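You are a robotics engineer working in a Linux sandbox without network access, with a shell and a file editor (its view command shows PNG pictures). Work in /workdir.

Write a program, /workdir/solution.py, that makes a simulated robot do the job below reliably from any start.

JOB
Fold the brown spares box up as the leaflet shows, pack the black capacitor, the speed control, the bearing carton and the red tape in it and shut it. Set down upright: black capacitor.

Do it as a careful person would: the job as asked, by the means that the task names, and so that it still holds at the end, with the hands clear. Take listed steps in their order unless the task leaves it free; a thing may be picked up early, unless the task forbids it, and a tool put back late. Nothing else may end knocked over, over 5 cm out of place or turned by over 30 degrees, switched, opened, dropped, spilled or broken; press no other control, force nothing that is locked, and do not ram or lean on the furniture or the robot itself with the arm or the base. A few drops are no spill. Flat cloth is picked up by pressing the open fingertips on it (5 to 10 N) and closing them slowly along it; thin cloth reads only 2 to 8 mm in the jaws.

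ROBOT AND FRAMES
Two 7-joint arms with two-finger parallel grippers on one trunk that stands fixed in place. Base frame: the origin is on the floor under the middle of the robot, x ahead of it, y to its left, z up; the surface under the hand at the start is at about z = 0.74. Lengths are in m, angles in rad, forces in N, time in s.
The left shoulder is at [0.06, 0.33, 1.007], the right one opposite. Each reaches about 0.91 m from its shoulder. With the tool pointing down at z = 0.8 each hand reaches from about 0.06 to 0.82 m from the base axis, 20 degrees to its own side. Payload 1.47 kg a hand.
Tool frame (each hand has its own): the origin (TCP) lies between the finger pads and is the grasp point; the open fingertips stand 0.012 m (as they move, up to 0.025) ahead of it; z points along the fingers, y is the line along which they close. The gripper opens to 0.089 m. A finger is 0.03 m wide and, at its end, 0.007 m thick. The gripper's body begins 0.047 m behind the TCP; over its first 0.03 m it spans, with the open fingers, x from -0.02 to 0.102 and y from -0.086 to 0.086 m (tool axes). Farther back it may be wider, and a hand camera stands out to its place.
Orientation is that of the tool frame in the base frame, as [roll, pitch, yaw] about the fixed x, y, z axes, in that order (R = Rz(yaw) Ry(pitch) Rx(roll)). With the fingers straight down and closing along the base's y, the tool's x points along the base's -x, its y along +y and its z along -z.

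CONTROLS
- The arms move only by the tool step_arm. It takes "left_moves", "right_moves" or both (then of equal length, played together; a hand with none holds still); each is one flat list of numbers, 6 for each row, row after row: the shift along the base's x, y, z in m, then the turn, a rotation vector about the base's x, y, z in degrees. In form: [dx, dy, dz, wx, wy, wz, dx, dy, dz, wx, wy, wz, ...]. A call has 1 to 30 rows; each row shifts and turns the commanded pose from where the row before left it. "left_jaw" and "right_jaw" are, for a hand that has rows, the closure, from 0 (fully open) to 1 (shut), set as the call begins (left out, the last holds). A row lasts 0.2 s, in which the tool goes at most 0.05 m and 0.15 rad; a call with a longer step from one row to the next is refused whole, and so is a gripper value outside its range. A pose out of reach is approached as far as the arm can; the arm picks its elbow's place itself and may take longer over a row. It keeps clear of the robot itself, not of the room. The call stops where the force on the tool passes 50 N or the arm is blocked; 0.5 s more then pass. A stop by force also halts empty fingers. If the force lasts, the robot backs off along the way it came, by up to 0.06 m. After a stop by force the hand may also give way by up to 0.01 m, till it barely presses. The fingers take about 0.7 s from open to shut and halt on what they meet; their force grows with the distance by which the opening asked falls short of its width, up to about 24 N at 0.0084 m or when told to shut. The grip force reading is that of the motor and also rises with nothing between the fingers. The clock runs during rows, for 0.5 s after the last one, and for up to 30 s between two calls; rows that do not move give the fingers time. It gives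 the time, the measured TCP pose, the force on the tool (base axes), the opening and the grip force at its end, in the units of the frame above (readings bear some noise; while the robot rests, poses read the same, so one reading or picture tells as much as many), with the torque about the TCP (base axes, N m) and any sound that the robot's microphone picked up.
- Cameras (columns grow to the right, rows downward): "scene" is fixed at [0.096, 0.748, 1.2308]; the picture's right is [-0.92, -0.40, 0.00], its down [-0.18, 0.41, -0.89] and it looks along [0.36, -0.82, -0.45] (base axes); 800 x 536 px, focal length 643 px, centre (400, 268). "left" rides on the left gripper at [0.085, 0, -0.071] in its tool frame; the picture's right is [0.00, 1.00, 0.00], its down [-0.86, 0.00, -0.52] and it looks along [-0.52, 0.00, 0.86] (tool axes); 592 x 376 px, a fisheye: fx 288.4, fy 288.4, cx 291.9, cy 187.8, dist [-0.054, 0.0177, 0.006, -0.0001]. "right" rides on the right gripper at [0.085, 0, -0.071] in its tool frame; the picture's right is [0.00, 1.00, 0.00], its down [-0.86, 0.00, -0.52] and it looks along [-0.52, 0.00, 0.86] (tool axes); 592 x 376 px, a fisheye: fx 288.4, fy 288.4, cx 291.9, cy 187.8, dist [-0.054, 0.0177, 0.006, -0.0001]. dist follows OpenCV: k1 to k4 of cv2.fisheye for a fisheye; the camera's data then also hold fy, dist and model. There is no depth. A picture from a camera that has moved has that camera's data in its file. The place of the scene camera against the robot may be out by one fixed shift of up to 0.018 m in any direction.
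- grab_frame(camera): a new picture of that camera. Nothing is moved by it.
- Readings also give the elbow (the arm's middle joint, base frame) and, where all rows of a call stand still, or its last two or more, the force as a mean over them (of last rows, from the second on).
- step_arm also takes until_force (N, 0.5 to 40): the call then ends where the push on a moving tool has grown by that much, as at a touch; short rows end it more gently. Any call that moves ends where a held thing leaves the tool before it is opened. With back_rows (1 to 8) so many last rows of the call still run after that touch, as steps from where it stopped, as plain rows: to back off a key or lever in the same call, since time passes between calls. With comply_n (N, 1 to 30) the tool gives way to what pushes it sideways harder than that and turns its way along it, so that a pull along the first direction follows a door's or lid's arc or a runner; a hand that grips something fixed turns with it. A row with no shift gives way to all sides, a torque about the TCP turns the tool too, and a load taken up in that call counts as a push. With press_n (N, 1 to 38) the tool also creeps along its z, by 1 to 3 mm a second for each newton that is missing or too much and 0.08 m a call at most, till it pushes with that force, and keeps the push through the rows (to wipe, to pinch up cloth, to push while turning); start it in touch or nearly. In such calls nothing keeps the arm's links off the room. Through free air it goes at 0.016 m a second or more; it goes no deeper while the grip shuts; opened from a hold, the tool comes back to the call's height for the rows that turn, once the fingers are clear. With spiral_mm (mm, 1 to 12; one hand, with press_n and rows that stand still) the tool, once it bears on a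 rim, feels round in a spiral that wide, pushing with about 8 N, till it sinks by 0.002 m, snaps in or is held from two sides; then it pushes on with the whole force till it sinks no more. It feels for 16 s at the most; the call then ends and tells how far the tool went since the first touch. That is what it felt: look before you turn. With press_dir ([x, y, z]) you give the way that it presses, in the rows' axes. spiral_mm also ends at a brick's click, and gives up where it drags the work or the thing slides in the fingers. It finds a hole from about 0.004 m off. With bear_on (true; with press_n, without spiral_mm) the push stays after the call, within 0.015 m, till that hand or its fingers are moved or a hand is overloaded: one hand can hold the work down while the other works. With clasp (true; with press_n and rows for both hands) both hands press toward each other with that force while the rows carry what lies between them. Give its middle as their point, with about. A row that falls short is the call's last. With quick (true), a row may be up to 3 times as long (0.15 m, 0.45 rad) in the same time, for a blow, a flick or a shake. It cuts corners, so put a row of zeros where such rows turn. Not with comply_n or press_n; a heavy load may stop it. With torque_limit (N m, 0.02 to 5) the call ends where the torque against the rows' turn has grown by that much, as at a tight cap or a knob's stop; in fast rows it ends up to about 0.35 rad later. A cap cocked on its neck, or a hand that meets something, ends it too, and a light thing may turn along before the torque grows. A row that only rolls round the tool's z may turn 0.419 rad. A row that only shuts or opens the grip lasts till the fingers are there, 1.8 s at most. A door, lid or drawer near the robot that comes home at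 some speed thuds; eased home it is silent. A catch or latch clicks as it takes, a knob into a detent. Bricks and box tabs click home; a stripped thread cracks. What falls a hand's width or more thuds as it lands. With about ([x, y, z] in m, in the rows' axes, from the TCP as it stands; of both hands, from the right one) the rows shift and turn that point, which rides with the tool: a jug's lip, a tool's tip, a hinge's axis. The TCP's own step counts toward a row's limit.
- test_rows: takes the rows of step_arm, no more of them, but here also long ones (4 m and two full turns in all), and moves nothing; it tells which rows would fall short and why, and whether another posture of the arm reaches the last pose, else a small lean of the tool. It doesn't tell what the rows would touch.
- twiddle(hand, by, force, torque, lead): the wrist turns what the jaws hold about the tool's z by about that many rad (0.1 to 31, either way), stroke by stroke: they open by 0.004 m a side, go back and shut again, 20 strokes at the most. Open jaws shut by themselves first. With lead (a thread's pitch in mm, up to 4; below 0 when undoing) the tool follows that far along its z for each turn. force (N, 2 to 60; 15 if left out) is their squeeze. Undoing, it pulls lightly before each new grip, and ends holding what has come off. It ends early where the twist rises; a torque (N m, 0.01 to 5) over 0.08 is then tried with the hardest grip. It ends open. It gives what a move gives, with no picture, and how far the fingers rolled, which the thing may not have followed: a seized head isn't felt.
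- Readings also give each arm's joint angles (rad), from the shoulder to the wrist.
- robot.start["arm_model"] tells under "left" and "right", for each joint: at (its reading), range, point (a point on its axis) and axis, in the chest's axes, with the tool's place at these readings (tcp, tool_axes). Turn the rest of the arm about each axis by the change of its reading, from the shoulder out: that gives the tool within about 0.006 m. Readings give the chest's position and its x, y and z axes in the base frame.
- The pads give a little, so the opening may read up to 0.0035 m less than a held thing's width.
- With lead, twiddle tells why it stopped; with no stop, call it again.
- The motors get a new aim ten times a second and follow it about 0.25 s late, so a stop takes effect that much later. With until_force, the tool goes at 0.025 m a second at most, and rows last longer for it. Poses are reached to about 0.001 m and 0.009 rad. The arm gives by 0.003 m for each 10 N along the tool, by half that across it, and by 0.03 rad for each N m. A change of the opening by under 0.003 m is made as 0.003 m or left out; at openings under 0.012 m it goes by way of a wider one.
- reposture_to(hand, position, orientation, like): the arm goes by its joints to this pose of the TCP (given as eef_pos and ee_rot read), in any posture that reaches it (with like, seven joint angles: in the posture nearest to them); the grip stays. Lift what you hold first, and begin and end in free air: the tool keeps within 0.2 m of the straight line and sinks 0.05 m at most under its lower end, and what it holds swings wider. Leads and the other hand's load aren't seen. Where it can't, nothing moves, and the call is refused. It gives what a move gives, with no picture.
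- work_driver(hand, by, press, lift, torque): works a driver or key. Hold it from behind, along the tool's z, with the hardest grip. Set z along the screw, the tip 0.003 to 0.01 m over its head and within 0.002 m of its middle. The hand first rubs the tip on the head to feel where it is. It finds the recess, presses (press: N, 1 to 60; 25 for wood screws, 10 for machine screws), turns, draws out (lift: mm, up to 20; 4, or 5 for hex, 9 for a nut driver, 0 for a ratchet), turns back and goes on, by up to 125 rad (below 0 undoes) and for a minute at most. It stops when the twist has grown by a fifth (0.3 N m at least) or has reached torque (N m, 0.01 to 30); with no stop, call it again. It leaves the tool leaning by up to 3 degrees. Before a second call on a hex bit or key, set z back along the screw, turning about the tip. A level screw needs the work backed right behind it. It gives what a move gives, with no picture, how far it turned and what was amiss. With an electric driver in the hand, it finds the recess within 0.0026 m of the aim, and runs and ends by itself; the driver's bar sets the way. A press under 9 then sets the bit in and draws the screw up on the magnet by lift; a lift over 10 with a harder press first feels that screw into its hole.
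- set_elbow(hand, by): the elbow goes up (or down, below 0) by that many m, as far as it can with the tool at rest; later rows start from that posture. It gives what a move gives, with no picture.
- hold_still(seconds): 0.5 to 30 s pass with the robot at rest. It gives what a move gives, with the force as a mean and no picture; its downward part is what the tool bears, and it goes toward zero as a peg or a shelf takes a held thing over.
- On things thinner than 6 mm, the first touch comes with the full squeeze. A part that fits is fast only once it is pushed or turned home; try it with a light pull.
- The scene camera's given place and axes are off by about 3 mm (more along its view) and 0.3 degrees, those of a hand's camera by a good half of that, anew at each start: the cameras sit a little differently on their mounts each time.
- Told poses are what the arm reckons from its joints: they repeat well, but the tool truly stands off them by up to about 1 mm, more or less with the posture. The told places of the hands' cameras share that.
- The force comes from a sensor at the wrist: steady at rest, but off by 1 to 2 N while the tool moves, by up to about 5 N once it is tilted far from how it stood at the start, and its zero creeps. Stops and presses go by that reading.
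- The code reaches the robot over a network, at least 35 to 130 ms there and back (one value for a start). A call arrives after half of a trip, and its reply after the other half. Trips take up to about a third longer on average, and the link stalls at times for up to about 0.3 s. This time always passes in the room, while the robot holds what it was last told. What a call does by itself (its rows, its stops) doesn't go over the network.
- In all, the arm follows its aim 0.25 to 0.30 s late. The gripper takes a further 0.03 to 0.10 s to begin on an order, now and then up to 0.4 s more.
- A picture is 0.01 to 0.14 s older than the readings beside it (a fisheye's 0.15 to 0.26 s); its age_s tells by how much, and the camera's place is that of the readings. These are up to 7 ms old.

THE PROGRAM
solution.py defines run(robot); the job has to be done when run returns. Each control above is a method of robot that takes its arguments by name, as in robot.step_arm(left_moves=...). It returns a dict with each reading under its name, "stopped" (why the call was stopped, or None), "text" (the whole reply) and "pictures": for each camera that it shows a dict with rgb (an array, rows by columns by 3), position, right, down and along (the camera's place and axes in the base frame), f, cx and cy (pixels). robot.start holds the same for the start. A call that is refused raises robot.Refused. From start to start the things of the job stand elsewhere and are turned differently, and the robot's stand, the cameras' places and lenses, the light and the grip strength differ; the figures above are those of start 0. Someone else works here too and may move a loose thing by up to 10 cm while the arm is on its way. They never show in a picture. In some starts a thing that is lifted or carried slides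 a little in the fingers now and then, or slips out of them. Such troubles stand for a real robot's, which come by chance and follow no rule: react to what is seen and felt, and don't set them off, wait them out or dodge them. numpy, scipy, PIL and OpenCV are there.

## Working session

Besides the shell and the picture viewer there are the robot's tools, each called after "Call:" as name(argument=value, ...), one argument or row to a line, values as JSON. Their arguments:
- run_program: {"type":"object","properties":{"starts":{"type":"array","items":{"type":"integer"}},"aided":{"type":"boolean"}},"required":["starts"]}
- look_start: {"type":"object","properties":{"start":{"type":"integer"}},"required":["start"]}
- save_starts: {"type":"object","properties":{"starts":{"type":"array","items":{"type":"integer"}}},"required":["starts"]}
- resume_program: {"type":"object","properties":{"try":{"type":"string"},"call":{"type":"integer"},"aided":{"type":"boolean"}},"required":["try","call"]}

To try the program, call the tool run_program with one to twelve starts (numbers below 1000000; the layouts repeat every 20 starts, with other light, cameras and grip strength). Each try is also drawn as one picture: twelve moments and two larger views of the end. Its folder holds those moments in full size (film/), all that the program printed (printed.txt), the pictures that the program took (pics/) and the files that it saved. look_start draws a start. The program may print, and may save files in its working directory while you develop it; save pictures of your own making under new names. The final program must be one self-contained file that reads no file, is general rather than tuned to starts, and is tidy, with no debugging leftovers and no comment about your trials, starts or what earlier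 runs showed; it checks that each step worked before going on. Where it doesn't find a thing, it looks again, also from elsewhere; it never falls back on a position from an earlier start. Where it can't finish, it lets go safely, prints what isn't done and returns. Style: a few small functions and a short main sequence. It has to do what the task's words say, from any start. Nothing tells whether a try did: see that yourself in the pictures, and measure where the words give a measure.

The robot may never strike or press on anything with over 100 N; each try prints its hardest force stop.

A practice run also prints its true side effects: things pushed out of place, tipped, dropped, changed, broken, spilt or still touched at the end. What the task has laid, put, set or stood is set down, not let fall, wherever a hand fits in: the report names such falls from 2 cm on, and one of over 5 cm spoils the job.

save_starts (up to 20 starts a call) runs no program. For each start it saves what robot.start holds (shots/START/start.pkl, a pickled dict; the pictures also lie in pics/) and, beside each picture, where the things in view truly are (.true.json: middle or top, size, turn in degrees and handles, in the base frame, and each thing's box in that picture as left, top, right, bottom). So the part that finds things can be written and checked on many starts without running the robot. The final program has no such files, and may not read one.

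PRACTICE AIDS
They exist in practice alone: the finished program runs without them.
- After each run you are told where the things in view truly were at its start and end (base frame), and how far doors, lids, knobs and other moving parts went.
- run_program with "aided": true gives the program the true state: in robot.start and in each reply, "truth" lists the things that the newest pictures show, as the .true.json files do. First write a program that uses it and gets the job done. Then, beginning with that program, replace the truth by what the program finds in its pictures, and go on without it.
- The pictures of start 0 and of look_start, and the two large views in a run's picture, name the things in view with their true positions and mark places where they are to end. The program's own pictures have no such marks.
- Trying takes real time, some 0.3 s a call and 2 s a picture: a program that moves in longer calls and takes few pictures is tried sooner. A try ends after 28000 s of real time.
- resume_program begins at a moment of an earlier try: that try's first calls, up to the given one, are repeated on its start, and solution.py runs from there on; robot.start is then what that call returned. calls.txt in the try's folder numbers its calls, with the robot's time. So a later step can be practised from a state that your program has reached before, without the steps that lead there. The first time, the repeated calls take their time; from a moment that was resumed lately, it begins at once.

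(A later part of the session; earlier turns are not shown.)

```bash
cd /workdir && ls p && wc -l p/*.py
```

```text
a_motion.py
b_model.py
c_fold.py
d_pack.py
dev_truth.py
e_main.py
  217 p/a_motion.py
   77 p/b_model.py
  289 p/c_fold.py
   49 p/d_pack.py
   76 p/dev_truth.py
   52 p/e_main.py
  760 total
```

```bash
cd /workdir && cat p/a_motion.py p/b_model.py
```

```text
"""Fold the spares box, pack it and shut it.

Lengths are in mm and angles in degrees. A pose is a pair: the point where the shut fingertips
meet and the tool's axes, both in the base frame.
"""
import re

import cv2
import numpy as np
from scipy.spatial.transform import Rotation

X, Y, Z = np.eye(3)
V, U = np.eye(2)
TABLE = 740.0
TIP = 24.7
OPEN = 88.8


class Trouble(Exception):
    """A step has not gone as it should."""


# ---------------------------------------------------------------- geometry

def unit(vector):
    return np.asarray(vector, float) / np.linalg.norm(vector, axis=-1, keepdims=True)


def polar(angle):
    return np.array([np.cos(np.radians(angle)), np.sin(np.radians(angle))])


def heading(vector):
    return np.degrees(np.arctan2(vector[1], vector[0]))


def wrap(angle, period=360):
    return (angle + period / 2) % period - period / 2


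def rot(axis, angle):
    return Rotation.from_rotvec(unit(axis) * angle, degrees=True).as_matrix()


def lifted(pose, height):
    return pose[0] + height * Z, pose[1]


class Frame:
    """Level axes on the table: u along the given heading, v across it, z up."""

    def __init__(self, x, y, yaw, mirrored=False):
        self.origin, self.yaw = np.array([x, y, TABLE]), yaw
        u = np.r_[polar(yaw), 0]
        self.axes = np.c_[np.cross(u, Z) * (-1 if mirrored else 1), u, Z]

    def at(self, point):
        return self.origin + np.asarray(point, float) @ self.axes.T

    def of(self, point):
        return (point - self.origin) @ self.axes

    def tool(self, point, camera, lean=(0, 0), gap=0, face=(0, 0)):
        """The fingertips at a point, the hand's camera to one side, the wrist leaning toward v and u.

        With face, the point is meant for the spot that lies so far from the fingertips' middle.
        """
        z = -self.axes @ unit([*np.tan(np.radians(lean)), 1])
        x = self.axes[:, :2] @ camera
        x = unit(x - Z * (x @ z) / z[2])
        y = np.cross(z, x)
        aside = np.linalg.norm(face) * np.sign(y @ self.axes[:, :2] @ face)
        drawn_back = np.interp(gap, [0, 22, 45, 67, 78, 89], [0, -0.7, 0.9, 5, 8.1, 12])
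        return self.at(point) - y * aside + z * drawn_back, np.c_[x, y, z]

    def swung(self, pose, pivot, outward, angle):
        """A pose that rides on a panel, which folds up about a crease through the pivot."""
        turn, pivot = rot(np.cross(self.axes[:, :2] @ outward, Z), angle), self.at(pivot)
        return pivot + turn @ (pose[0] - pivot), turn @ pose[1]


# ---------------------------------------------------------------- moving

class Hand:
    def __init__(self, arms, name, shoulder):
        self.arms, self.name, self.shoulder = arms, name, np.array(shoulder, float)
        self.aim = self.pose

    def reading(self, what):
        return np.array(self.arms.reply[f"{self.name}_{what}"])

    @property
    def pose(self):
        axes = Rotation.from_euler("xyz", self.reading("ee_rot")).as_matrix()
        return self.reading("eef_pos") * 1e3 + axes[:, 2] * TIP, axes

    @property
    def force(self):
        return self.reading("contact_force")

    @property
    def opening(self):
        return self.reading("opening") * 1e3

    def unfold(self, pose):
        """A pose as six numbers between which the wrist can turn without meeting its end stops."""
        point, axes = pose
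        lean = np.cross(-Z, axes[:, 2])
        lean *= np.arccos(np.clip(-axes[2, 2], -1, 1)) / (np.linalg.norm(lean) + 1e-12)
        outward = heading(point[:2] - self.shoulder)
        roll = outward + wrap(heading(Rotation.from_rotvec(-lean).apply(axes[:, 0])) - outward)
        return np.r_[point, lean[:2], np.radians(roll)]

    def go(self, *poses, gap=None, **options):
        """Move on from the last commanded pose, so that a push is kept up."""
        if gap is not None:
            options[self.name + "_jaw"] = float(np.clip(1 - gap / OPEN, 0, 1))
        return self.arms.go({self: poses}, **options)

    def fly(self, *poses, gap=None):
        """Move quickly through free air."""
        self.go(*poses, gap=gap, step=45)
        self.aim = self.pose

    def reach(self, pose, gap=0, over=85):
        """Come down on a pose from a safe height over the table."""
        self.fly(lifted(pose, max(TABLE + over - pose[0][2], 10)), gap=gap)
        self.go(pose, step=20)
        self.aim = self.pose

    def feel(self, *poses, newtons=4):
        """Move gently and tell whether something was touched on the way."""
        return not self.go(*poses, step=4, until_force=newtons)

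    def jaws(self, gap):
        self.go(self.aim, gap=gap)

    def pinch(self, thinnest, thickest, what):
        self.jaws(0)
        if not thinnest <= self.opening <= thickest:
            raise Trouble(f"no hold on the {what}")

    def hold_down(self, pose, newtons, gap=0):
        """Press the fingertips straight down on the card, making up for the arm's give."""
        self.reach(lifted(pose, 8), gap)
        point, axes = pose
        zero = self.force
        give = 0.25 * unit(np.r_[self.shoulder - point[:2], 0]) - 0.55 * Z
        self.go(pose, (point + newtons * give, axes), step=4)
        for _ in range(3):
            push = self.force - zero
            if abs(push[2] - newtons) < 0.2 * newtons and np.hypot(*push[:2]) < 0.15 * newtons:
                break
            self.go((self.aim[0] + (newtons - push[2]) * give + 0.5 * np.r_[push[:2], 0], axes), step=4)


class Arms:
    def __init__(self, robot):
        self.robot, self.reply = robot, robot.hold_still(seconds=0.5)
        self.left, self.right = Hand(self, "left", (60, 330)), Hand(self, "right", (60, -330))

    def wait(self, seconds):
        self.reply = self.robot.hold_still(seconds=seconds)

    @staticmethod
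    def between(start, goal, step, turn=0.14):
        """Poses for each hand, a row apart, that lead from start to goal."""
        ends = {hand: (hand.unfold(start[hand]), hand.unfold(goal[hand])) for hand in goal}
        count = 1
        for a, b in ends.values():
            way, angle = np.linalg.norm((b - a)[:3]), np.linalg.norm((b - a)[3:5]) + abs(b[5] - a[5])
            count = max(count, int(np.ceil(max(way / step, (way + TIP * angle) / 48, angle / turn))))
        for share in np.arange(1, count + 1) / count:
            mixed = {hand: a + share * (b - a) for hand, (a, b) in ends.items()}
            yield {hand: (m[:3], Rotation.from_rotvec([*m[3:5], 0]).as_matrix() @ rot(Z, np.degrees(m[5])) @ rot(X, 180))
                   for hand, m in mixed.items()}

    def play(self, rows, options):
        moves = {}
        for hand in rows[0]:
            poses = [hand.aim] + [row[hand] for row in rows]
            moves[hand.name + "_moves"] = np.ravel([
                np.r_[(p1 - p0 - TIP * (r1 - r0)[:, 2]) / 1e3, Rotation.from_matrix(r1 @ r0.T).as_rotvec(degrees=True)]
                for (p0, r0), (p1, r1) in zip(poses, poses[1:])]).tolist()
        self.reply = self.robot.step_arm(**moves, **options)
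        for hand in rows[0]:
            cut_short = self.reply["stopped"] or "out of reach" in self.reply["text"]
            hand.aim = hand.pose if cut_short else rows[-1][hand]

    def go(self, ways, step=10, turn=0.14, squeezing=False, **options):
        """Lead each hand through its poses. False means that a touch ended the move, as asked."""
        rows = [{hand: hand.aim for hand in ways}]
        for goal in zip(*ways.values()):
            rows += self.between(rows[-1], dict(zip(ways, goal)), step, turn)
        rows = rows[1:]
        while rows:
            self.play(rows[:30], options)
            stopped = self.reply["stopped"]
            yielded = re.search(r"row (\d+) .*held thing left", self.reply["text"])
            if yielded and squeezing:
                rows = rows[int(yielded[1]) - 1:]
                rows[:1] = self.between({hand: hand.aim for hand in ways}, rows[0], 20)
            elif stopped and "until_force" in options and not yielded:
                return False
            elif stopped or "out of reach" in self.reply["text"]:
                raise Trouble(stopped or "a pose is out of reach")
            else:
                rows = rows[30:]
        return True

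    def withdraw(self, hands, x, y):
        """Lift the hands clear and take them to where their cameras look down on (x, y)."""
        table = Frame(x, y, -90)
        views = {self.left: table.tool([-15, -160, 250], -V), self.right: table.tool([110, 170, 230], -V, (28, 0))}
        self.go({hand: [lifted(hand.aim, max(TABLE + 130 - hand.aim[0][2], 0)), views[hand]] for hand in hands}, step=45)
        for hand in hands:
            hand.aim = hand.pose


# ---------------------------------------------------------------- the box and the spares

CARD = 2.6
BALANCE = 60
OVERHANG = 30
BACK_CREASE = (0, 81.6, CARD / 2)
SIDES = {"near": 1, "far": -1}
ENDS = {"front": -1, "back": 1}

# Length, width and height of each spare, and its place (v, u) in the box.
SPARES = {
    "speed control": ((45, 45, 36), (-42, 34)),
    "red tape": ((54, 54, 19), (42, 32)),
    "bearing carton": ((40, 40, 25), (-42, -26)),
    "black capacitor": ((47, 20, 32), (42, -29)),
}


def cut_blank():
    """Each panel's parent, a point on its crease, its direction from there and its outline.

    All are given as (v, u) on the flat blank, with v toward the robot and u toward the lid.
    """
    def strip(parent, u0, half0, u1, half1):
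        return parent, (0, u0), np.sign(u1) * U, [(-half0, u0), (-half1, u1), (half1, u1), (half0, u0)]

    panels = {
        "floor": strip(None, -81.3, 96.5, 81.6, 96.5),
        "front": strip("floor", -81.3, 97, -129.6, 97),
        "top": strip("front", -129.6, 95, -136.1, 95),
        "inner": strip("top", -136.1, 93, -181, 90.5),
        "back": strip("floor", 81.6, 97, 129.6, 97),
        "lid": strip("back", 129.6, 91.8, 282.6, 91.8),
        "flap": strip("lid", 282.6, 86, 323, 75),
    }
    ear = [(99, 78.2), (99, 136), (131.5, 136), (141.5, 116), (141.5, 78.2)]
    wing = [(91.8, 137.6), (100, 138.6), (107, 143.6), (116, 153.6), (125, 166.6), (131.5, 180.6), (131.5, 260.6), (91.8, 276.6)]
    for side, s in SIDES.items():
        panels[side] = "floor", (96.5 * s, 0), s * V, np.multiply([(96.5, -78), (143.5, -78), (143.5, 78), (96.5, 78)], (s, 1))
        panels[side + " wing"] = "lid", (91.8 * s, 0), s * V, np.multiply(wing, (s, 1))
        for end, e in ENDS.items():
            panels[f"{side} {end} ear"] = side, (0, 78.2 * e), e * U, np.multiply(ear, (s, e))
    return panels


PANELS = cut_blank()


class Box:
    """What is known of the box: where it lies, how far each crease is folded, what is around it."""

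    def __init__(self, arms, place, edge, board):
        self.place, self.edge, self.board = np.array(place, float), edge, board
        self.angles = dict.fromkeys(PANELS, 0.0)
        self.latched = False
        self.lid_side = 1 if polar(place[2])[1] < 0 else -1
        self.front_hand, self.lid_hand = (arms.left, arms.right)[::self.lid_side]

    @property
    def frame(self):
        return Frame(*self.place, mirrored=self.lid_side < 0)

    @property
    def rightward(self):
        """The box's frame with u to the robot's right, on whichever side the lid is."""
        return Frame(*self.place + (0, 0, 90 - 90 * self.lid_side))

    @property
    def work_place(self):
        return max(self.edge + 102, 440), max(self.board[:, 1].max() + 322 + 22 * self.lid_side, 170)

    @property
    def ease(self):
        """The lean toward the robot that the front hand needs to reach the front wall."""
        return np.clip((np.linalg.norm(self.frame.at([0, -40, 0])[:2] - self.front_hand.shoulder) - 690) / 3.2, 0, 24)
```

```bash
cd /workdir && cat p/c_fold.py
```

```text
# ---------------------------------------------------------------- folding the tray

def push_to_edge(arms, box):
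    """One push on the blank's far edge, where it both squares the blank and brings it to the table's edge."""
    frame, hand = box.frame, arms.left
    slant = frame.axes[0, 1]
    way = lambda u: frame.origin[0] + u * slant - (box.edge + 143.5 - OVERHANG)
    best = BALANCE + 150 ** 2 * slant / max(way(BALANCE), 1)
    spots = [(-143, u) for u in range(-100, 101, 5)] + [(-131.5, u) for u in range(195, 246, 5)]
    spots = [spot for spot in spots if np.linalg.norm(frame.at([*spot, 0])[:2] - hand.shoulder) < 785]
    if not spots:
        raise Trouble("the blank is out of reach")
    v, u = min(spots, key=lambda spot: abs(spot[1] - best))
    travel = way(u) if way(u) < 50 else min(0.7 * way(u), 80)
    turn = np.degrees(travel * (u - BALANCE) / (150 ** 2 + (u - BALANCE) ** 2)) * -box.lid_side
    lean = np.clip((np.linalg.norm(frame.at([v, u, 0])[:2] - hand.shoulder) - 640) / 6, 8, 24)
    start = frame.tool([v - 6, u, 0], box.lid_side * U, (lean, 0), face=6 * V)
    arms.withdraw([arms.right], 480, -40)
    hand.reach(lifted(start, 9))
    hand.feel(lifted(start, -8), newtons=3)
    point, axes = np.r_[start[0][:2], hand.pose[0][2] + 0.2], start[1]
    hand.go((point, axes), (point + (travel + 6) * rot(Z, turn / 2) @ frame.axes[:, 0], rot(Z, turn) @ axes), step=6)
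    hand.go((hand.aim[0] + frame.axes @ [-3, 0, 6], hand.aim[1]))


def under_near_side(frame, v, z, lean=35):
    return frame.tool([v, 15, z], -U, (lean, 25), face=-6 * V)


def get_under_near_side(hand, frame):
    hand.reach(under_near_side(frame, 151, 18))
    if hand.feel(under_near_side(frame, 151, -16), newtons=6):
        raise Trouble("no room under the near side")


def crease_far_side(arms, box):
    """Hold the far side flat and swing the rest of the blank up, so that its edge stands off the table."""
    frame, hand = box.rightward, arms.right
    arms.left.hold_down(frame.tool([-122, 0, 4], -V, (-5, 0), OPEN), 22, OPEN)
    get_under_near_side(hand, frame)
    arc = [under_near_side(frame, *(240 * polar(angle) + (-114, -17))) for angle in np.linspace(0, 47, 7)]
    hand.go(*arc, step=15)
    arms.wait(6)
    hand.go(*arc[::-1], under_near_side(frame, 151, -16), step=25)
    hand.fly(under_near_side(frame, 156, 40))


def fold_near_side(arms, box):
    """Fold the side well past upright and keep it there a while, as the card springs back."""
    frame, hand = box.rightward, arms.right
    arms.left.hold_down(frame.tool([-35, 0, CARD], -V, gap=OPEN), 25, OPEN)
    get_under_near_side(hand, frame)
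    path = [(139, -15), (130, -2), (122, 9), (112, 18), (100, 27, 30), (90, 33, 25), (78, 30, 20), (70, 22, 20), (67, 17, 20)]
    hand.go(*[under_near_side(frame, *point) for point in path], step=6)
    arms.wait(10)
    hand.go(under_near_side(frame, 85, 40, 20), under_near_side(frame, 120, 55, 20), step=15)


def pinch_near_side(hand, frame):
    """Take the near side between the fingers; gives the grip's pose in any frame."""
    grip = lambda frame: frame.tool([96.5, 0, 25], -U, (0, 20))
    hand.reach(grip(frame), gap=40)
    hand.pinch(1, 6, "near side")
    return grip


def move_to_work_place(arms, box):
    """Slide the blank wholly onto the table, clear of the board and within reach of both hands."""
    grip = pinch_near_side(arms.right, box.rightward)
    arms.right.go(grip(Frame(*box.work_place, -90)), step=12)
    arms.right.jaws(40)


def hold_floor(arms, hand, frame):
    if hand is arms.right:
        hand.hold_down(frame.tool([40, 10, 8], V, (12, 22)), 25)
    else:
        hand.hold_down(frame.tool([-35, -15, 5], -V, (0, -20)), 25)


def fold_far_side(arms, box):
    frame, hand = box.rightward, arms.left
    behind = lambda v, z: frame.tool([v - 15, 0, z + 2.5], -V, (0, -25))
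    hold_floor(arms, arms.right, frame)
    hand.reach(behind(-150, 4))
    path = [(-91.5 - 47 * polar(angle)[0], 47 * polar(angle)[1] - 14) for angle in (23, 35, 50, 70, 90)]
    hand.go(*[behind(*point) for point in path + [(-78, 30), (-70, 22), (-66, 15)]], step=5)
    arms.wait(10)
    hand.go(behind(-85, 40), behind(-115, 55), step=15)


def fold_ear(arms, box, side, end):
    """Sweep an ear inward with the back of one finger, then squeeze it flat against its side."""
    frame, end = box.rightward, end * box.lid_side
    hand, helper = (arms.right, arms.left) if side == end == 1 else (arms.left, arms.right)
    lean = 10 if hand is arms.right else -10
    jaws = lambda v, u, gap=60: frame.tool([side * v, end * u, 24], -U, (0, lean), gap)
    hold_floor(arms, helper, frame)
    hand.reach(jaws(160, 118), gap=60)
    hand.go(jaws(118, 120), jaws(95, 103), jaws(91, 78), jaws(97, 61), step=12, squeezing=True)
    hand.go(jaws(97, 59, 8), gap=8, step=0.6, squeezing=True)
    hand.go(jaws(66, 59), gap=60, step=12, squeezing=True)


def get_under_front(box, frame):
    """Lift the tray by its near side so that a finger of the other hand fits under the front panels."""
    grip = pinch_near_side(box.lid_hand, frame)(frame)
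    finger = lambda u, z: frame.tool([55, u, z], -V, (0, -45), face=6 * U)
    box.front_hand.reach(finger(-203, 12))
    box.lid_hand.go(lifted(grip, 32))
    box.front_hand.go(finger(-168, 12))
    box.lid_hand.go(lifted(grip, 6))
    box.lid_hand.jaws(40)
    box.lid_hand.fly(lifted(grip, 60))


def roll_front(arms, box):
    """Raise the front wall, roll its inner wall over the ears and squeeze the tabs into the slots."""
    frame, hand, ease = box.frame, box.front_hand, box.ease
    rise = 15 * polar(ease)[1]
    finger = lambda out, z, lean, gap=0, v=0: frame.tool([v, -81.5 - out, z + rise], -V, (ease, -lean), gap, (gap / 2 + 6) * U)
    jaws = lambda u, z, lean=0: frame.tool([0, u, z + rise], -V, (ease, -lean), 9)
    get_under_front(box, frame)
    box.lid_hand.hold_down(frame.tool([0, 40, 6], -V, (0, 35)), 22)
    hand.go(*[finger(*86 * polar(angle), 45 - angle / 5, v=55 - 0.6 * angle) for angle in (15, 30, 45, 60, 75, 90)], step=8)
    hand.go(*[finger(*(39 * polar(angle) + (0, 50)), max(55 - angle / 3, 0)) for angle in range(105, 171, 13)],
            finger(-36, 33, 0), step=7)
    arms.wait(4)
    hand.go(finger(-32, 53, 0), step=6)
    hand.go(finger(-40, 54, 0, 40), gap=40)
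    hand.go(finger(-42, 30, 0, 40), finger(-42, 15, 0, 40), step=5, squeezing=True)
    hand.go(jaws(-73, 6), gap=26, step=6, squeezing=True)
    hand.go(jaws(-77, 9), jaws(-82, 13, 8), gap=0, step=2, squeezing=True)
    for _ in range(4):
        if hand.opening > 13.5:
            hand.go(jaws(-76, 10), jaws(-86, 14, 10), step=2, squeezing=True)
    hand.go(jaws(-78, 12), gap=30, step=2, squeezing=True)
    hand.fly(jaws(-78, 65))
    hand.jaws(0)
    hand.go(jaws(-75, 56), jaws(-75, 40), step=4)
    box.latched = "click" in arms.reply["text"]
    hand.go(jaws(-78, 65))


# ---------------------------------------------------------------- folding the lid

def pinch_front(box):
    """Take the front wall between the fingers; gives the grip's pose in any frame."""
    ease = box.ease
    grip = lambda frame: frame.tool([0, -78, 24], -V, (ease, 0), 9)
    box.front_hand.reach(grip(box.frame), gap=40)
    box.front_hand.pinch(6, 13, "front wall")
    return grip


def move_toward_board(arms, box, room, turn):
    """Slide the tray toward the middle, where both hands reach it well, but keep room to the board."""
    x, y = max(box.edge + 104 + turn, 440), max(box.board[:, 1].max() + room, 90)
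    grip = pinch_front(box)
    box.front_hand.go(grip(Frame(x, y, turn - 90 * box.lid_side, box.lid_side < 0)), turn=0.05)
    box.front_hand.jaws(40)


def behind_lid(frame, u, z, lean=45):
    return frame.tool([0, u, z], -V, (0, lean), face=-6 * U)


def raise_back(arms, box, angle):
    """Tip the tray forward to get a finger under the lid's end, and swing the back wall up by it."""
    frame, hand = box.frame, box.lid_hand
    length = 201 + 40 * max(polar(box.angles["flap"])[0], 0)
    grip = lifted(pinch_front(box)(frame), -3)
    arc = [behind_lid(frame, *((length - 17) * polar(a) + (83, 1))) for a in np.linspace(20, angle, 7)]
    hand.reach(behind_lid(frame, length + 100, 50), over=130)
    box.front_hand.go(*[frame.swung(grip, (0, -82.6, 0), U, pitch) for pitch in (5, 11, 17)])
    hand.go(behind_lid(frame, length + 55, 50), step=15)
    arms.go({box.front_hand: [frame.swung(grip, (0, -82.6, 0), U, 8), grip], hand: arc[:2]})
    hand.go(*arc[2:], step=20)
    arms.wait(3)
    hand.go(*arc[::-1], behind_lid(frame, length + 105, 60), step=25)
    hand.fly(behind_lid(frame, length + 105, 220, 20))
    box.front_hand.go(lifted(grip, 3))
    box.front_hand.jaws(40)


def along_lid(frame, v, u, slant=0):
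    """Fingers that lie in the plane of the flat lid and point toward the tray."""
    z, x = -frame.axes[:, :2] @ polar(90 - slant), -frame.axes[:, :2] @ polar(-slant)
    return frame.at([v, u, CARD / 2]), np.c_[x, np.cross(z, x), z]


def fold_wing(arms, box, side):
    """Turn a wing in, but not so far that it loses its spring: that is what keeps the lid shut."""
    frame, hand = box.frame, box.lid_hand
    wing = lambda u, angle: frame.swung(
        frame.swung(along_lid(frame, side * 116, u, 6 * (side > 0)), (side * 91.8, 0, CARD / 2), side * V, angle),
        BACK_CREASE, U, box.angles["back"])
    pinch_front(box)
    hand.fly(lifted(wing(345, 0), 50), wing(345, 0), gap=60)
    hand.go(wing(247, 0), step=25)
    hand.pinch(1, 6, "wing")
    hand.go(wing(247, 25), wing(247, 50), wing(247, 78), step=15)
    hand.go(wing(249, 50), wing(290, 30), wing(345, 0), gap=60, step=30, squeezing=True)
    hand.fly(lifted(wing(345, 0), 50))
    box.front_hand.jaws(40)


def fold_flap(arms, box):
    """Turn the flap in while laying the lid back on the table, then press it flat on the lid."""
    frame, hand, back = box.frame, box.lid_hand, box.angles["back"]
    flap = lambda u, angle, back: frame.swung(
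        frame.swung(along_lid(frame, 0, u), (0, 282.6, CARD / 2), U, angle), BACK_CREASE, U, back)
    pad = lambda u, z: frame.tool([0, 282.6 + u, z], -V, gap=54, face=27 * U)
    bent = box.angles["flap"]
    pinch_front(box)
    hand.fly(lifted(flap(345, bent, back), 50), flap(345, bent, back), gap=60)
    hand.go(flap(300, bent, back), step=20)
    hand.pinch(1, 6, "flap")
    hand.go(*[flap(300, bent + (95 - bent) * share, back * (1 - share)) for share in np.linspace(0.2, 1, 5)], step=15)
    hand.go(pad(0, 19), gap=54, step=14, squeezing=True)
    hand.go(pad(-8, 24), pad(-16, 24), pad(-25, 17), pad(-29, 8), pad(-30, 2), step=7, squeezing=True)
    arms.wait(3)
    hand.go(pad(-22, 30), pad(-5, 55), pad(10, 90), step=15, squeezing=True)
    box.front_hand.jaws(40)


# ---------------------------------------------------------------- shutting

def on_lid(back, lid, along, inward):
    """(u, z) of a point so far along the lid from its crease and so far off its plane."""
    return np.array(BACK_CREASE[1:]) + 48 * polar(back) + along * polar(back + lid) + inward * polar(back + lid + 90)


def crease_lid(arms, box):
    """Swing the lid half shut and let it back, after which it stands up by itself."""
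    frame, hand = box.frame, box.lid_hand
    box.front_hand.hold_down(frame.tool([0, -84, 52], -U, (0, -15)), 15)
    arc = [behind_lid(frame, *(184 * polar(angle) + (83, 1))) for angle in (5, 18, 30, 45, 60, 75, 90)]
    arc += [behind_lid(frame, *on_lid(90, angle, 136, -1.5), 30) for angle in (15, 30, 40, 50)]
    hand.reach(behind_lid(frame, 298, 16), over=140)
    hand.go(*arc, step=20)
    arms.wait(8)
    hand.go(*arc[:2:-1], step=25)
    hand.fly(behind_lid(frame, 230, 240, 20))


def tuck_wings(arms, box):
    """Press both wings in from the sides and lower the lid by them till they are between the walls."""
    frame, back, lid = box.frame, box.angles["back"], box.angles["lid"]
    hands = {arms.right: 1, arms.left: -1}

    def beside(side, u, z):
        return frame.tool([side * 165, u + 130 * side * box.lid_side, z], side * V, (8, 0))

    def clasp(*points, step):
        arms.go({hand: [frame.tool([side * (v + 15), *spot], side * V, (side * spread, lean)) for v, spot, spread, lean in points]
                 for hand, side in hands.items()}, step=step)

    start = on_lid(back, lid, 90, 6)
    for hand, side in hands.items():
        hand.fly(beside(side, start[0], 175), gap=0)
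    clasp((140, start, -4, -15), step=40)
    clasp(*[(91 + 40 * polar(angle)[0], on_lid(back, lid, 90, 40 * polar(angle)[1] - 18), 2, -15) for angle in (35, 50, 70, 88)],
          (87, on_lid(back, lid, 90, 22), 8, -15), step=6)
    lowered = []
    for total in np.linspace(back + lid, 160, 9):
        upright = np.interp(total, [back + lid, 125], [back, 89])
        lowered.append((87, on_lid(upright, total - upright, 90, 22), 8, np.interp(total, [80, 160], [-15, -5])))
    clasp(*lowered, step=10)
    clasp((112, lowered[-1][1], 4, -5), step=6)
    arms.go({hand: [beside(side, 0, 80)] for hand, side in hands.items()}, step=40)


def press_lid_shut(arms, box):
    """One finger guides the flap in behind the front wall while the other presses the lid home."""
    frame, hand = box.frame, box.lid_hand
    guide = lambda u: frame.tool([0, u - 14, 57], -U, (0, -22))
    top = lambda lid: frame.tool([0, *on_lid(90, lid, 108, -3.5)], -V, (0, 20))
    box.front_hand.reach(guide(-110), over=150)
    box.front_hand.go(guide(-68))
    hand.reach(top(box.angles["lid"] - 8), over=170)
    if hand.feel(top(70), top(80), newtons=14):
        raise Trouble("the flap catches")
    box.front_hand.go(guide(-120), step=25)
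    hand.feel(top(96), newtons=9)
    arms.wait(10)
    hand.go(top(80))
```

```bash
cd /workdir && cat p/d_pack.py p/e_main.py p/dev_truth.py; cat mk2.sh ed.py
```

```text
# ---------------------------------------------------------------- packing

def footprint_gap(points, name, place):
    """How far level points keep from a spare."""
    local = np.abs(Frame(*place[:2], place[3]).of(points)[:, 1::-1]) - np.array(SPARES[name][0][:2]) / 2
    return np.linalg.norm(np.maximum(local, 0), axis=1).min()


def choose_grip(hand, name, places):
    """The heading for the hand's camera and the width between the fingers that leave them most room."""
    (length, width, _), place = SPARES[name][0], places[name]
    outward = heading(place[:2] - hand.shoulder)

    def merit(grip):
        frame = Frame(*place[:2], grip[0])
        fingers = frame.at([(s * (grip[1] / 2 + v), u, 0) for s in (-1, 1) for v in (10, 22) for u in (-25, -5, 15)])
        room = min([footprint_gap(fingers, other, places[other]) for other in places if other != name] + [10])
        turn = abs(wrap(grip[0] - outward - 15))
        return room - turn / 30 - 99 * (turn > 110) - grip[1] / 6

    turns = range(0, 360, 15 if name == "red tape" else 90)
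    return max([(place[3] + turn, length if turn % 180 else width) for turn in turns], key=merit)


def pack(arms, box, name):
    hand, (size, (v, u)) = arms.right, SPARES[name]
    tilt = np.clip((np.linalg.norm(box.frame.at([v, u, 0])[:2] - hand.shoulder) - 660) / 4, 12, 28)
    tips = 3 + 15 * polar(tilt)[1]
    arms.withdraw([arms.left], 480, box.place[1] + 100)
    places = find_spares(arms, box, name)
    for _ in range(5):
        place, (yaw, width) = places[name], choose_grip(hand, name, places)
        grip = Frame(*place[:2], yaw).tool([0, 3, place[2] - TABLE + tips], U, (0, -tilt), width)
        hand.fly(lifted(grip, 110), lifted(grip, 52), gap=width + 22)
        places = look_closely(arms, box, name, places)
        if np.linalg.norm((places[name] - place)[:2]) < 3:
            break
    else:
        raise Trouble(f"the {name} does not keep its place")
    hand.go(grip, step=15)
    hand.pinch(width - 4, width + 3, name)
    clear = 68 if box.lid_side < 0 else max(on_lid(box.angles["back"], box.angles["lid"], 153, 42)[1] + 18, 68)
    over = lambda z: box.rightward.tool([v, u * box.lid_side - 3, z + tips], -U, (0, tilt), width)
    hand.fly(lifted(grip, clear + TABLE - place[2]), over(clear), over(CARD + 16))
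    hand.feel(over(CARD - 5), newtons=3)
    hand.jaws(width + 14)
    hand.fly(over(clear))


# ---------------------------------------------------------------- the job

def at_edge(box):
    return box.place[0] < box.edge + 143.5 - OVERHANG + 6 and abs(wrap(box.rightward.yaw + 90)) < 7


def perform(arms, box, step, *arguments, expect={}, done=None, tries=3):
    """Do a step, look whether the creases now stand within the expected angles, and else try again."""
    for _ in range(tries):
        step(arms, box, *arguments)
        look_at_box(arms, box, step.__name__)
        if all(low <= box.angles[name] <= high for name, (low, high) in expect.items()) and (done is None or done(box)):
            return
    raise Trouble(f"could not {step.__name__.replace('_', ' ')}")


def fold(arms, box):
    if not at_edge(box):
        perform(arms, box, push_to_edge, done=at_edge, tries=8)
    perform(arms, box, crease_far_side, expect={"far": (10, 50)})
    perform(arms, box, fold_near_side, expect={"near": (75, 100)})
    perform(arms, box, move_to_work_place)
    perform(arms, box, fold_far_side, expect={"far": (75, 100)})
    for end in ENDS:
        for side in SIDES:
            perform(arms, box, fold_ear, SIDES[side], ENDS[end], expect={f"{side} {end} ear": (78, 110)})
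    perform(arms, box, roll_front, done=lambda box: box.latched, tries=1)
    if box.lid_side < 0:
        perform(arms, box, move_toward_board, 190, 0)
    perform(arms, box, raise_back, 88, expect={"back": (25, 60)})
    for side in SIDES:
        perform(arms, box, fold_wing, SIDES[side], expect={side + " wing": (25, 60)})
    perform(arms, box, fold_flap, expect={"flap": (82, 110)})
    perform(arms, box, raise_back, 42, expect={"back": (10, 40)})


def shut(arms, box):
    perform(arms, box, crease_lid, expect={"back": (35, 70), "lid": (15, 50)})
    perform(arms, box, move_toward_board, 150, 18)
    perform(arms, box, tuck_wings, expect={"back": (80, 95), "lid": (55, 80)}, tries=1)
    perform(arms, box, press_lid_shut, expect={"lid": (86, 96)}, tries=1)


def run(robot):
    arms = Arms(robot)
    box = survey(arms)
    fold(arms, box)
    for name in SPARES:
        perform(arms, box, pack, name)
    shut(arms, box)

import pickle
np.set_printoptions(suppress=True, precision=1, linewidth=200)
EDGES = {(479,177):285,(524,255):340,(598,137):430,(589,152):378,(637,304):450,(473,209):335,(601,200):450,(520,246):400,(464,246):280,(487,237):325,(601,348):385,(555,196):385,(526,193):385,(539,297):335,(367,205):230,(467,227):290,(416,212):270,(621,338):390,(608,299):385,(429,166):280}
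LOG, TRUE, SHOWN = [], {}, {}
def shot(arms, tag, cams):
    pics, T = [], {}
    for c in cams:
        r = arms.robot.grab_frame(camera=c)
        p = dict(r["pictures"][c]); p["rgb"] = cv2.imencode(".png", p["rgb"])[1]; p["cam"] = c
        pics.append(p)
        T.update({t["name"]: t for t in r["truth"]})
    TRUE.update(T)
    LOG.append(dict(tag=tag, pics=pics, truth=T, poses=[arms.left.pose, arms.right.pose], open=[arms.left.opening, arms.right.opening]))
    pickle.dump(LOG[-1], open("look%03d.pkl" % len(LOG), "wb"))
    return T
def true_place(T):
    T = {n[17:]: t for n, t in T.items() if n.startswith("brown spares box")}
    pts = [((0, 0), T[""]["centre"])]
    for n, q in (("left side", (-96.5, 0)), ("right side", (96.5, 0)), ("front wall", (0, -81.3)), ("back wall", (0, 81.6))):
        if n in T: pts.append((q, T[n]["pivot"]))
    a = np.array([complex(*p[0]) for p in pts]); c = np.array([complex(*p[1][:2]) for p in pts]) * 1e3
    w = ((c - c.mean()) * np.conj(a - a.mean())).sum() + 3000 * np.exp(1j * np.radians(T[""]["yaw"]))
    w /= abs(w)
    o = c.mean() - w * a.mean()
    return np.array([o.real, o.imag, wrap(np.degrees(np.angle(w)) + 90)])
def true_angles(T, lid_side):
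    N = dict(zip(("right", "left"), ("near", "far")[::lid_side]))
    M = {"front wall": "front", "wall top": "top", "inner wall": "inner", "back wall": "back", "lid": "lid", "lid flap": "flap"}
    for a, b in N.items():
        M.update({a + " side": b, a + " front ear": b + " front ear", a + " back ear": b + " back ear", a + " lid wing": b + " wing"})
    return {M[n[17:]]: t["now"] for n, t in T.items() if n[17:] in M}
def survey(arms):
    arms.left.go(arms.left.aim, gap=OPEN)
    arms.withdraw([arms.left, arms.right], 500, 0)
    T = shot(arms, "survey", ("scene", "left", "right"))
    place = true_place(T)
    edge = EDGES[min(EDGES, key=lambda k: np.hypot(*(place[:2] - k)))]
    if "spares board" in T:
        t = T["spares board"]
        board = Frame(*np.array(t["centre"][:2]) * 1e3, t["yaw"]).at([(a * 100, b * 85, 0) for a in (-1, 1) for b in (-1, 1)])
    else:
        board = np.array([TRUE[n]["centre"] for n in SPARES]) * 1e3 + 60 * Y
    box = Box(arms, place, edge, board)
    look_at_box(arms, box, "first")
    print("edge", edge, "work", np.array(box.work_place))
    return box
def look_at_box(arms, box, tag):
    arms.withdraw([arms.left, arms.right], min(box.place[0], 580), box.place[1] - 30 * box.lid_side)
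    T = shot(arms, tag, ("left", "right"))
    box.place = true_place(T)
    box.angles.update(true_angles(T, box.lid_side))
    new = {"".join(w[0] for w in k.split()) if " " in k else k: round(v) for k, v in box.angles.items() if abs(SHOWN.get(k, 0) - v) > 2.5}
    SHOWN.update({k: v for k, v in box.angles.items() if abs(SHOWN.get(k, 0) - v) > 2.5})
    print("%d %s %d,%d,%d" % (arms.reply["clock"], tag[-9:], *box.place.round()), *["%s%d" % kv for kv in new.items()])
def true_spares():
    return {n: np.r_[np.array(TRUE[n]["centre"][:2]) * 1e3, TRUE[n]["foot_top_z"][0] * 1e3, TRUE[n]["yaw"]] for n in SPARES}
def find_spares(arms, box, name):
    x, y, _ = box.board.mean(0)
    arms.right.fly(Frame(x, y, -90).tool([50, 0, 190], -V, (22, 0)), gap=OPEN)
    shot(arms, "board", ("right",))
    return true_spares()
def look_closely(arms, box, name, places):
    shot(arms, "close " + name, ("right",))
    return true_spares()
_play = Arms.play
TRACE = open("trace.txt", "w")
def play(self, rows, options):
    import sys
    _play(self, rows, options)
    f, names = sys._getframe(1), []
    while f and f.f_code.co_name not in ("perform", "run"):
        names.append("%s:%d" % (f.f_code.co_name, f.f_lineno)); f = f.f_back
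    extra = [l[:200] for l in self.reply["text"].split("\n") if not l.startswith(("clock", "left_", "right_", "chest", "left joints", "right joints", "hardest", "stops so"))]
    print("%.0f" % self.reply["clock"], names[-1], *["%s %s F%s g%.1f e%d" % (h.name[0], h.pose[0] - TABLE * Z, h.force, h.opening, h.reading("elbow")[1] * 1e3) for h in rows[0]], *extra, file=TRACE, flush=True)
Arms.play = play
cd /workdir; cat $(for a in "$@"; do echo p/$a*.py; done) > solution.py; python3 -m py_compile solution.py
def sub(f,a,b):
    import glob
    f=f if '.' in f else glob.glob('p/%s*.py'%f)[0]
    s=open(f).read(); assert a in s,(f,a); open(f,'w').write(s.replace(a,b))
```

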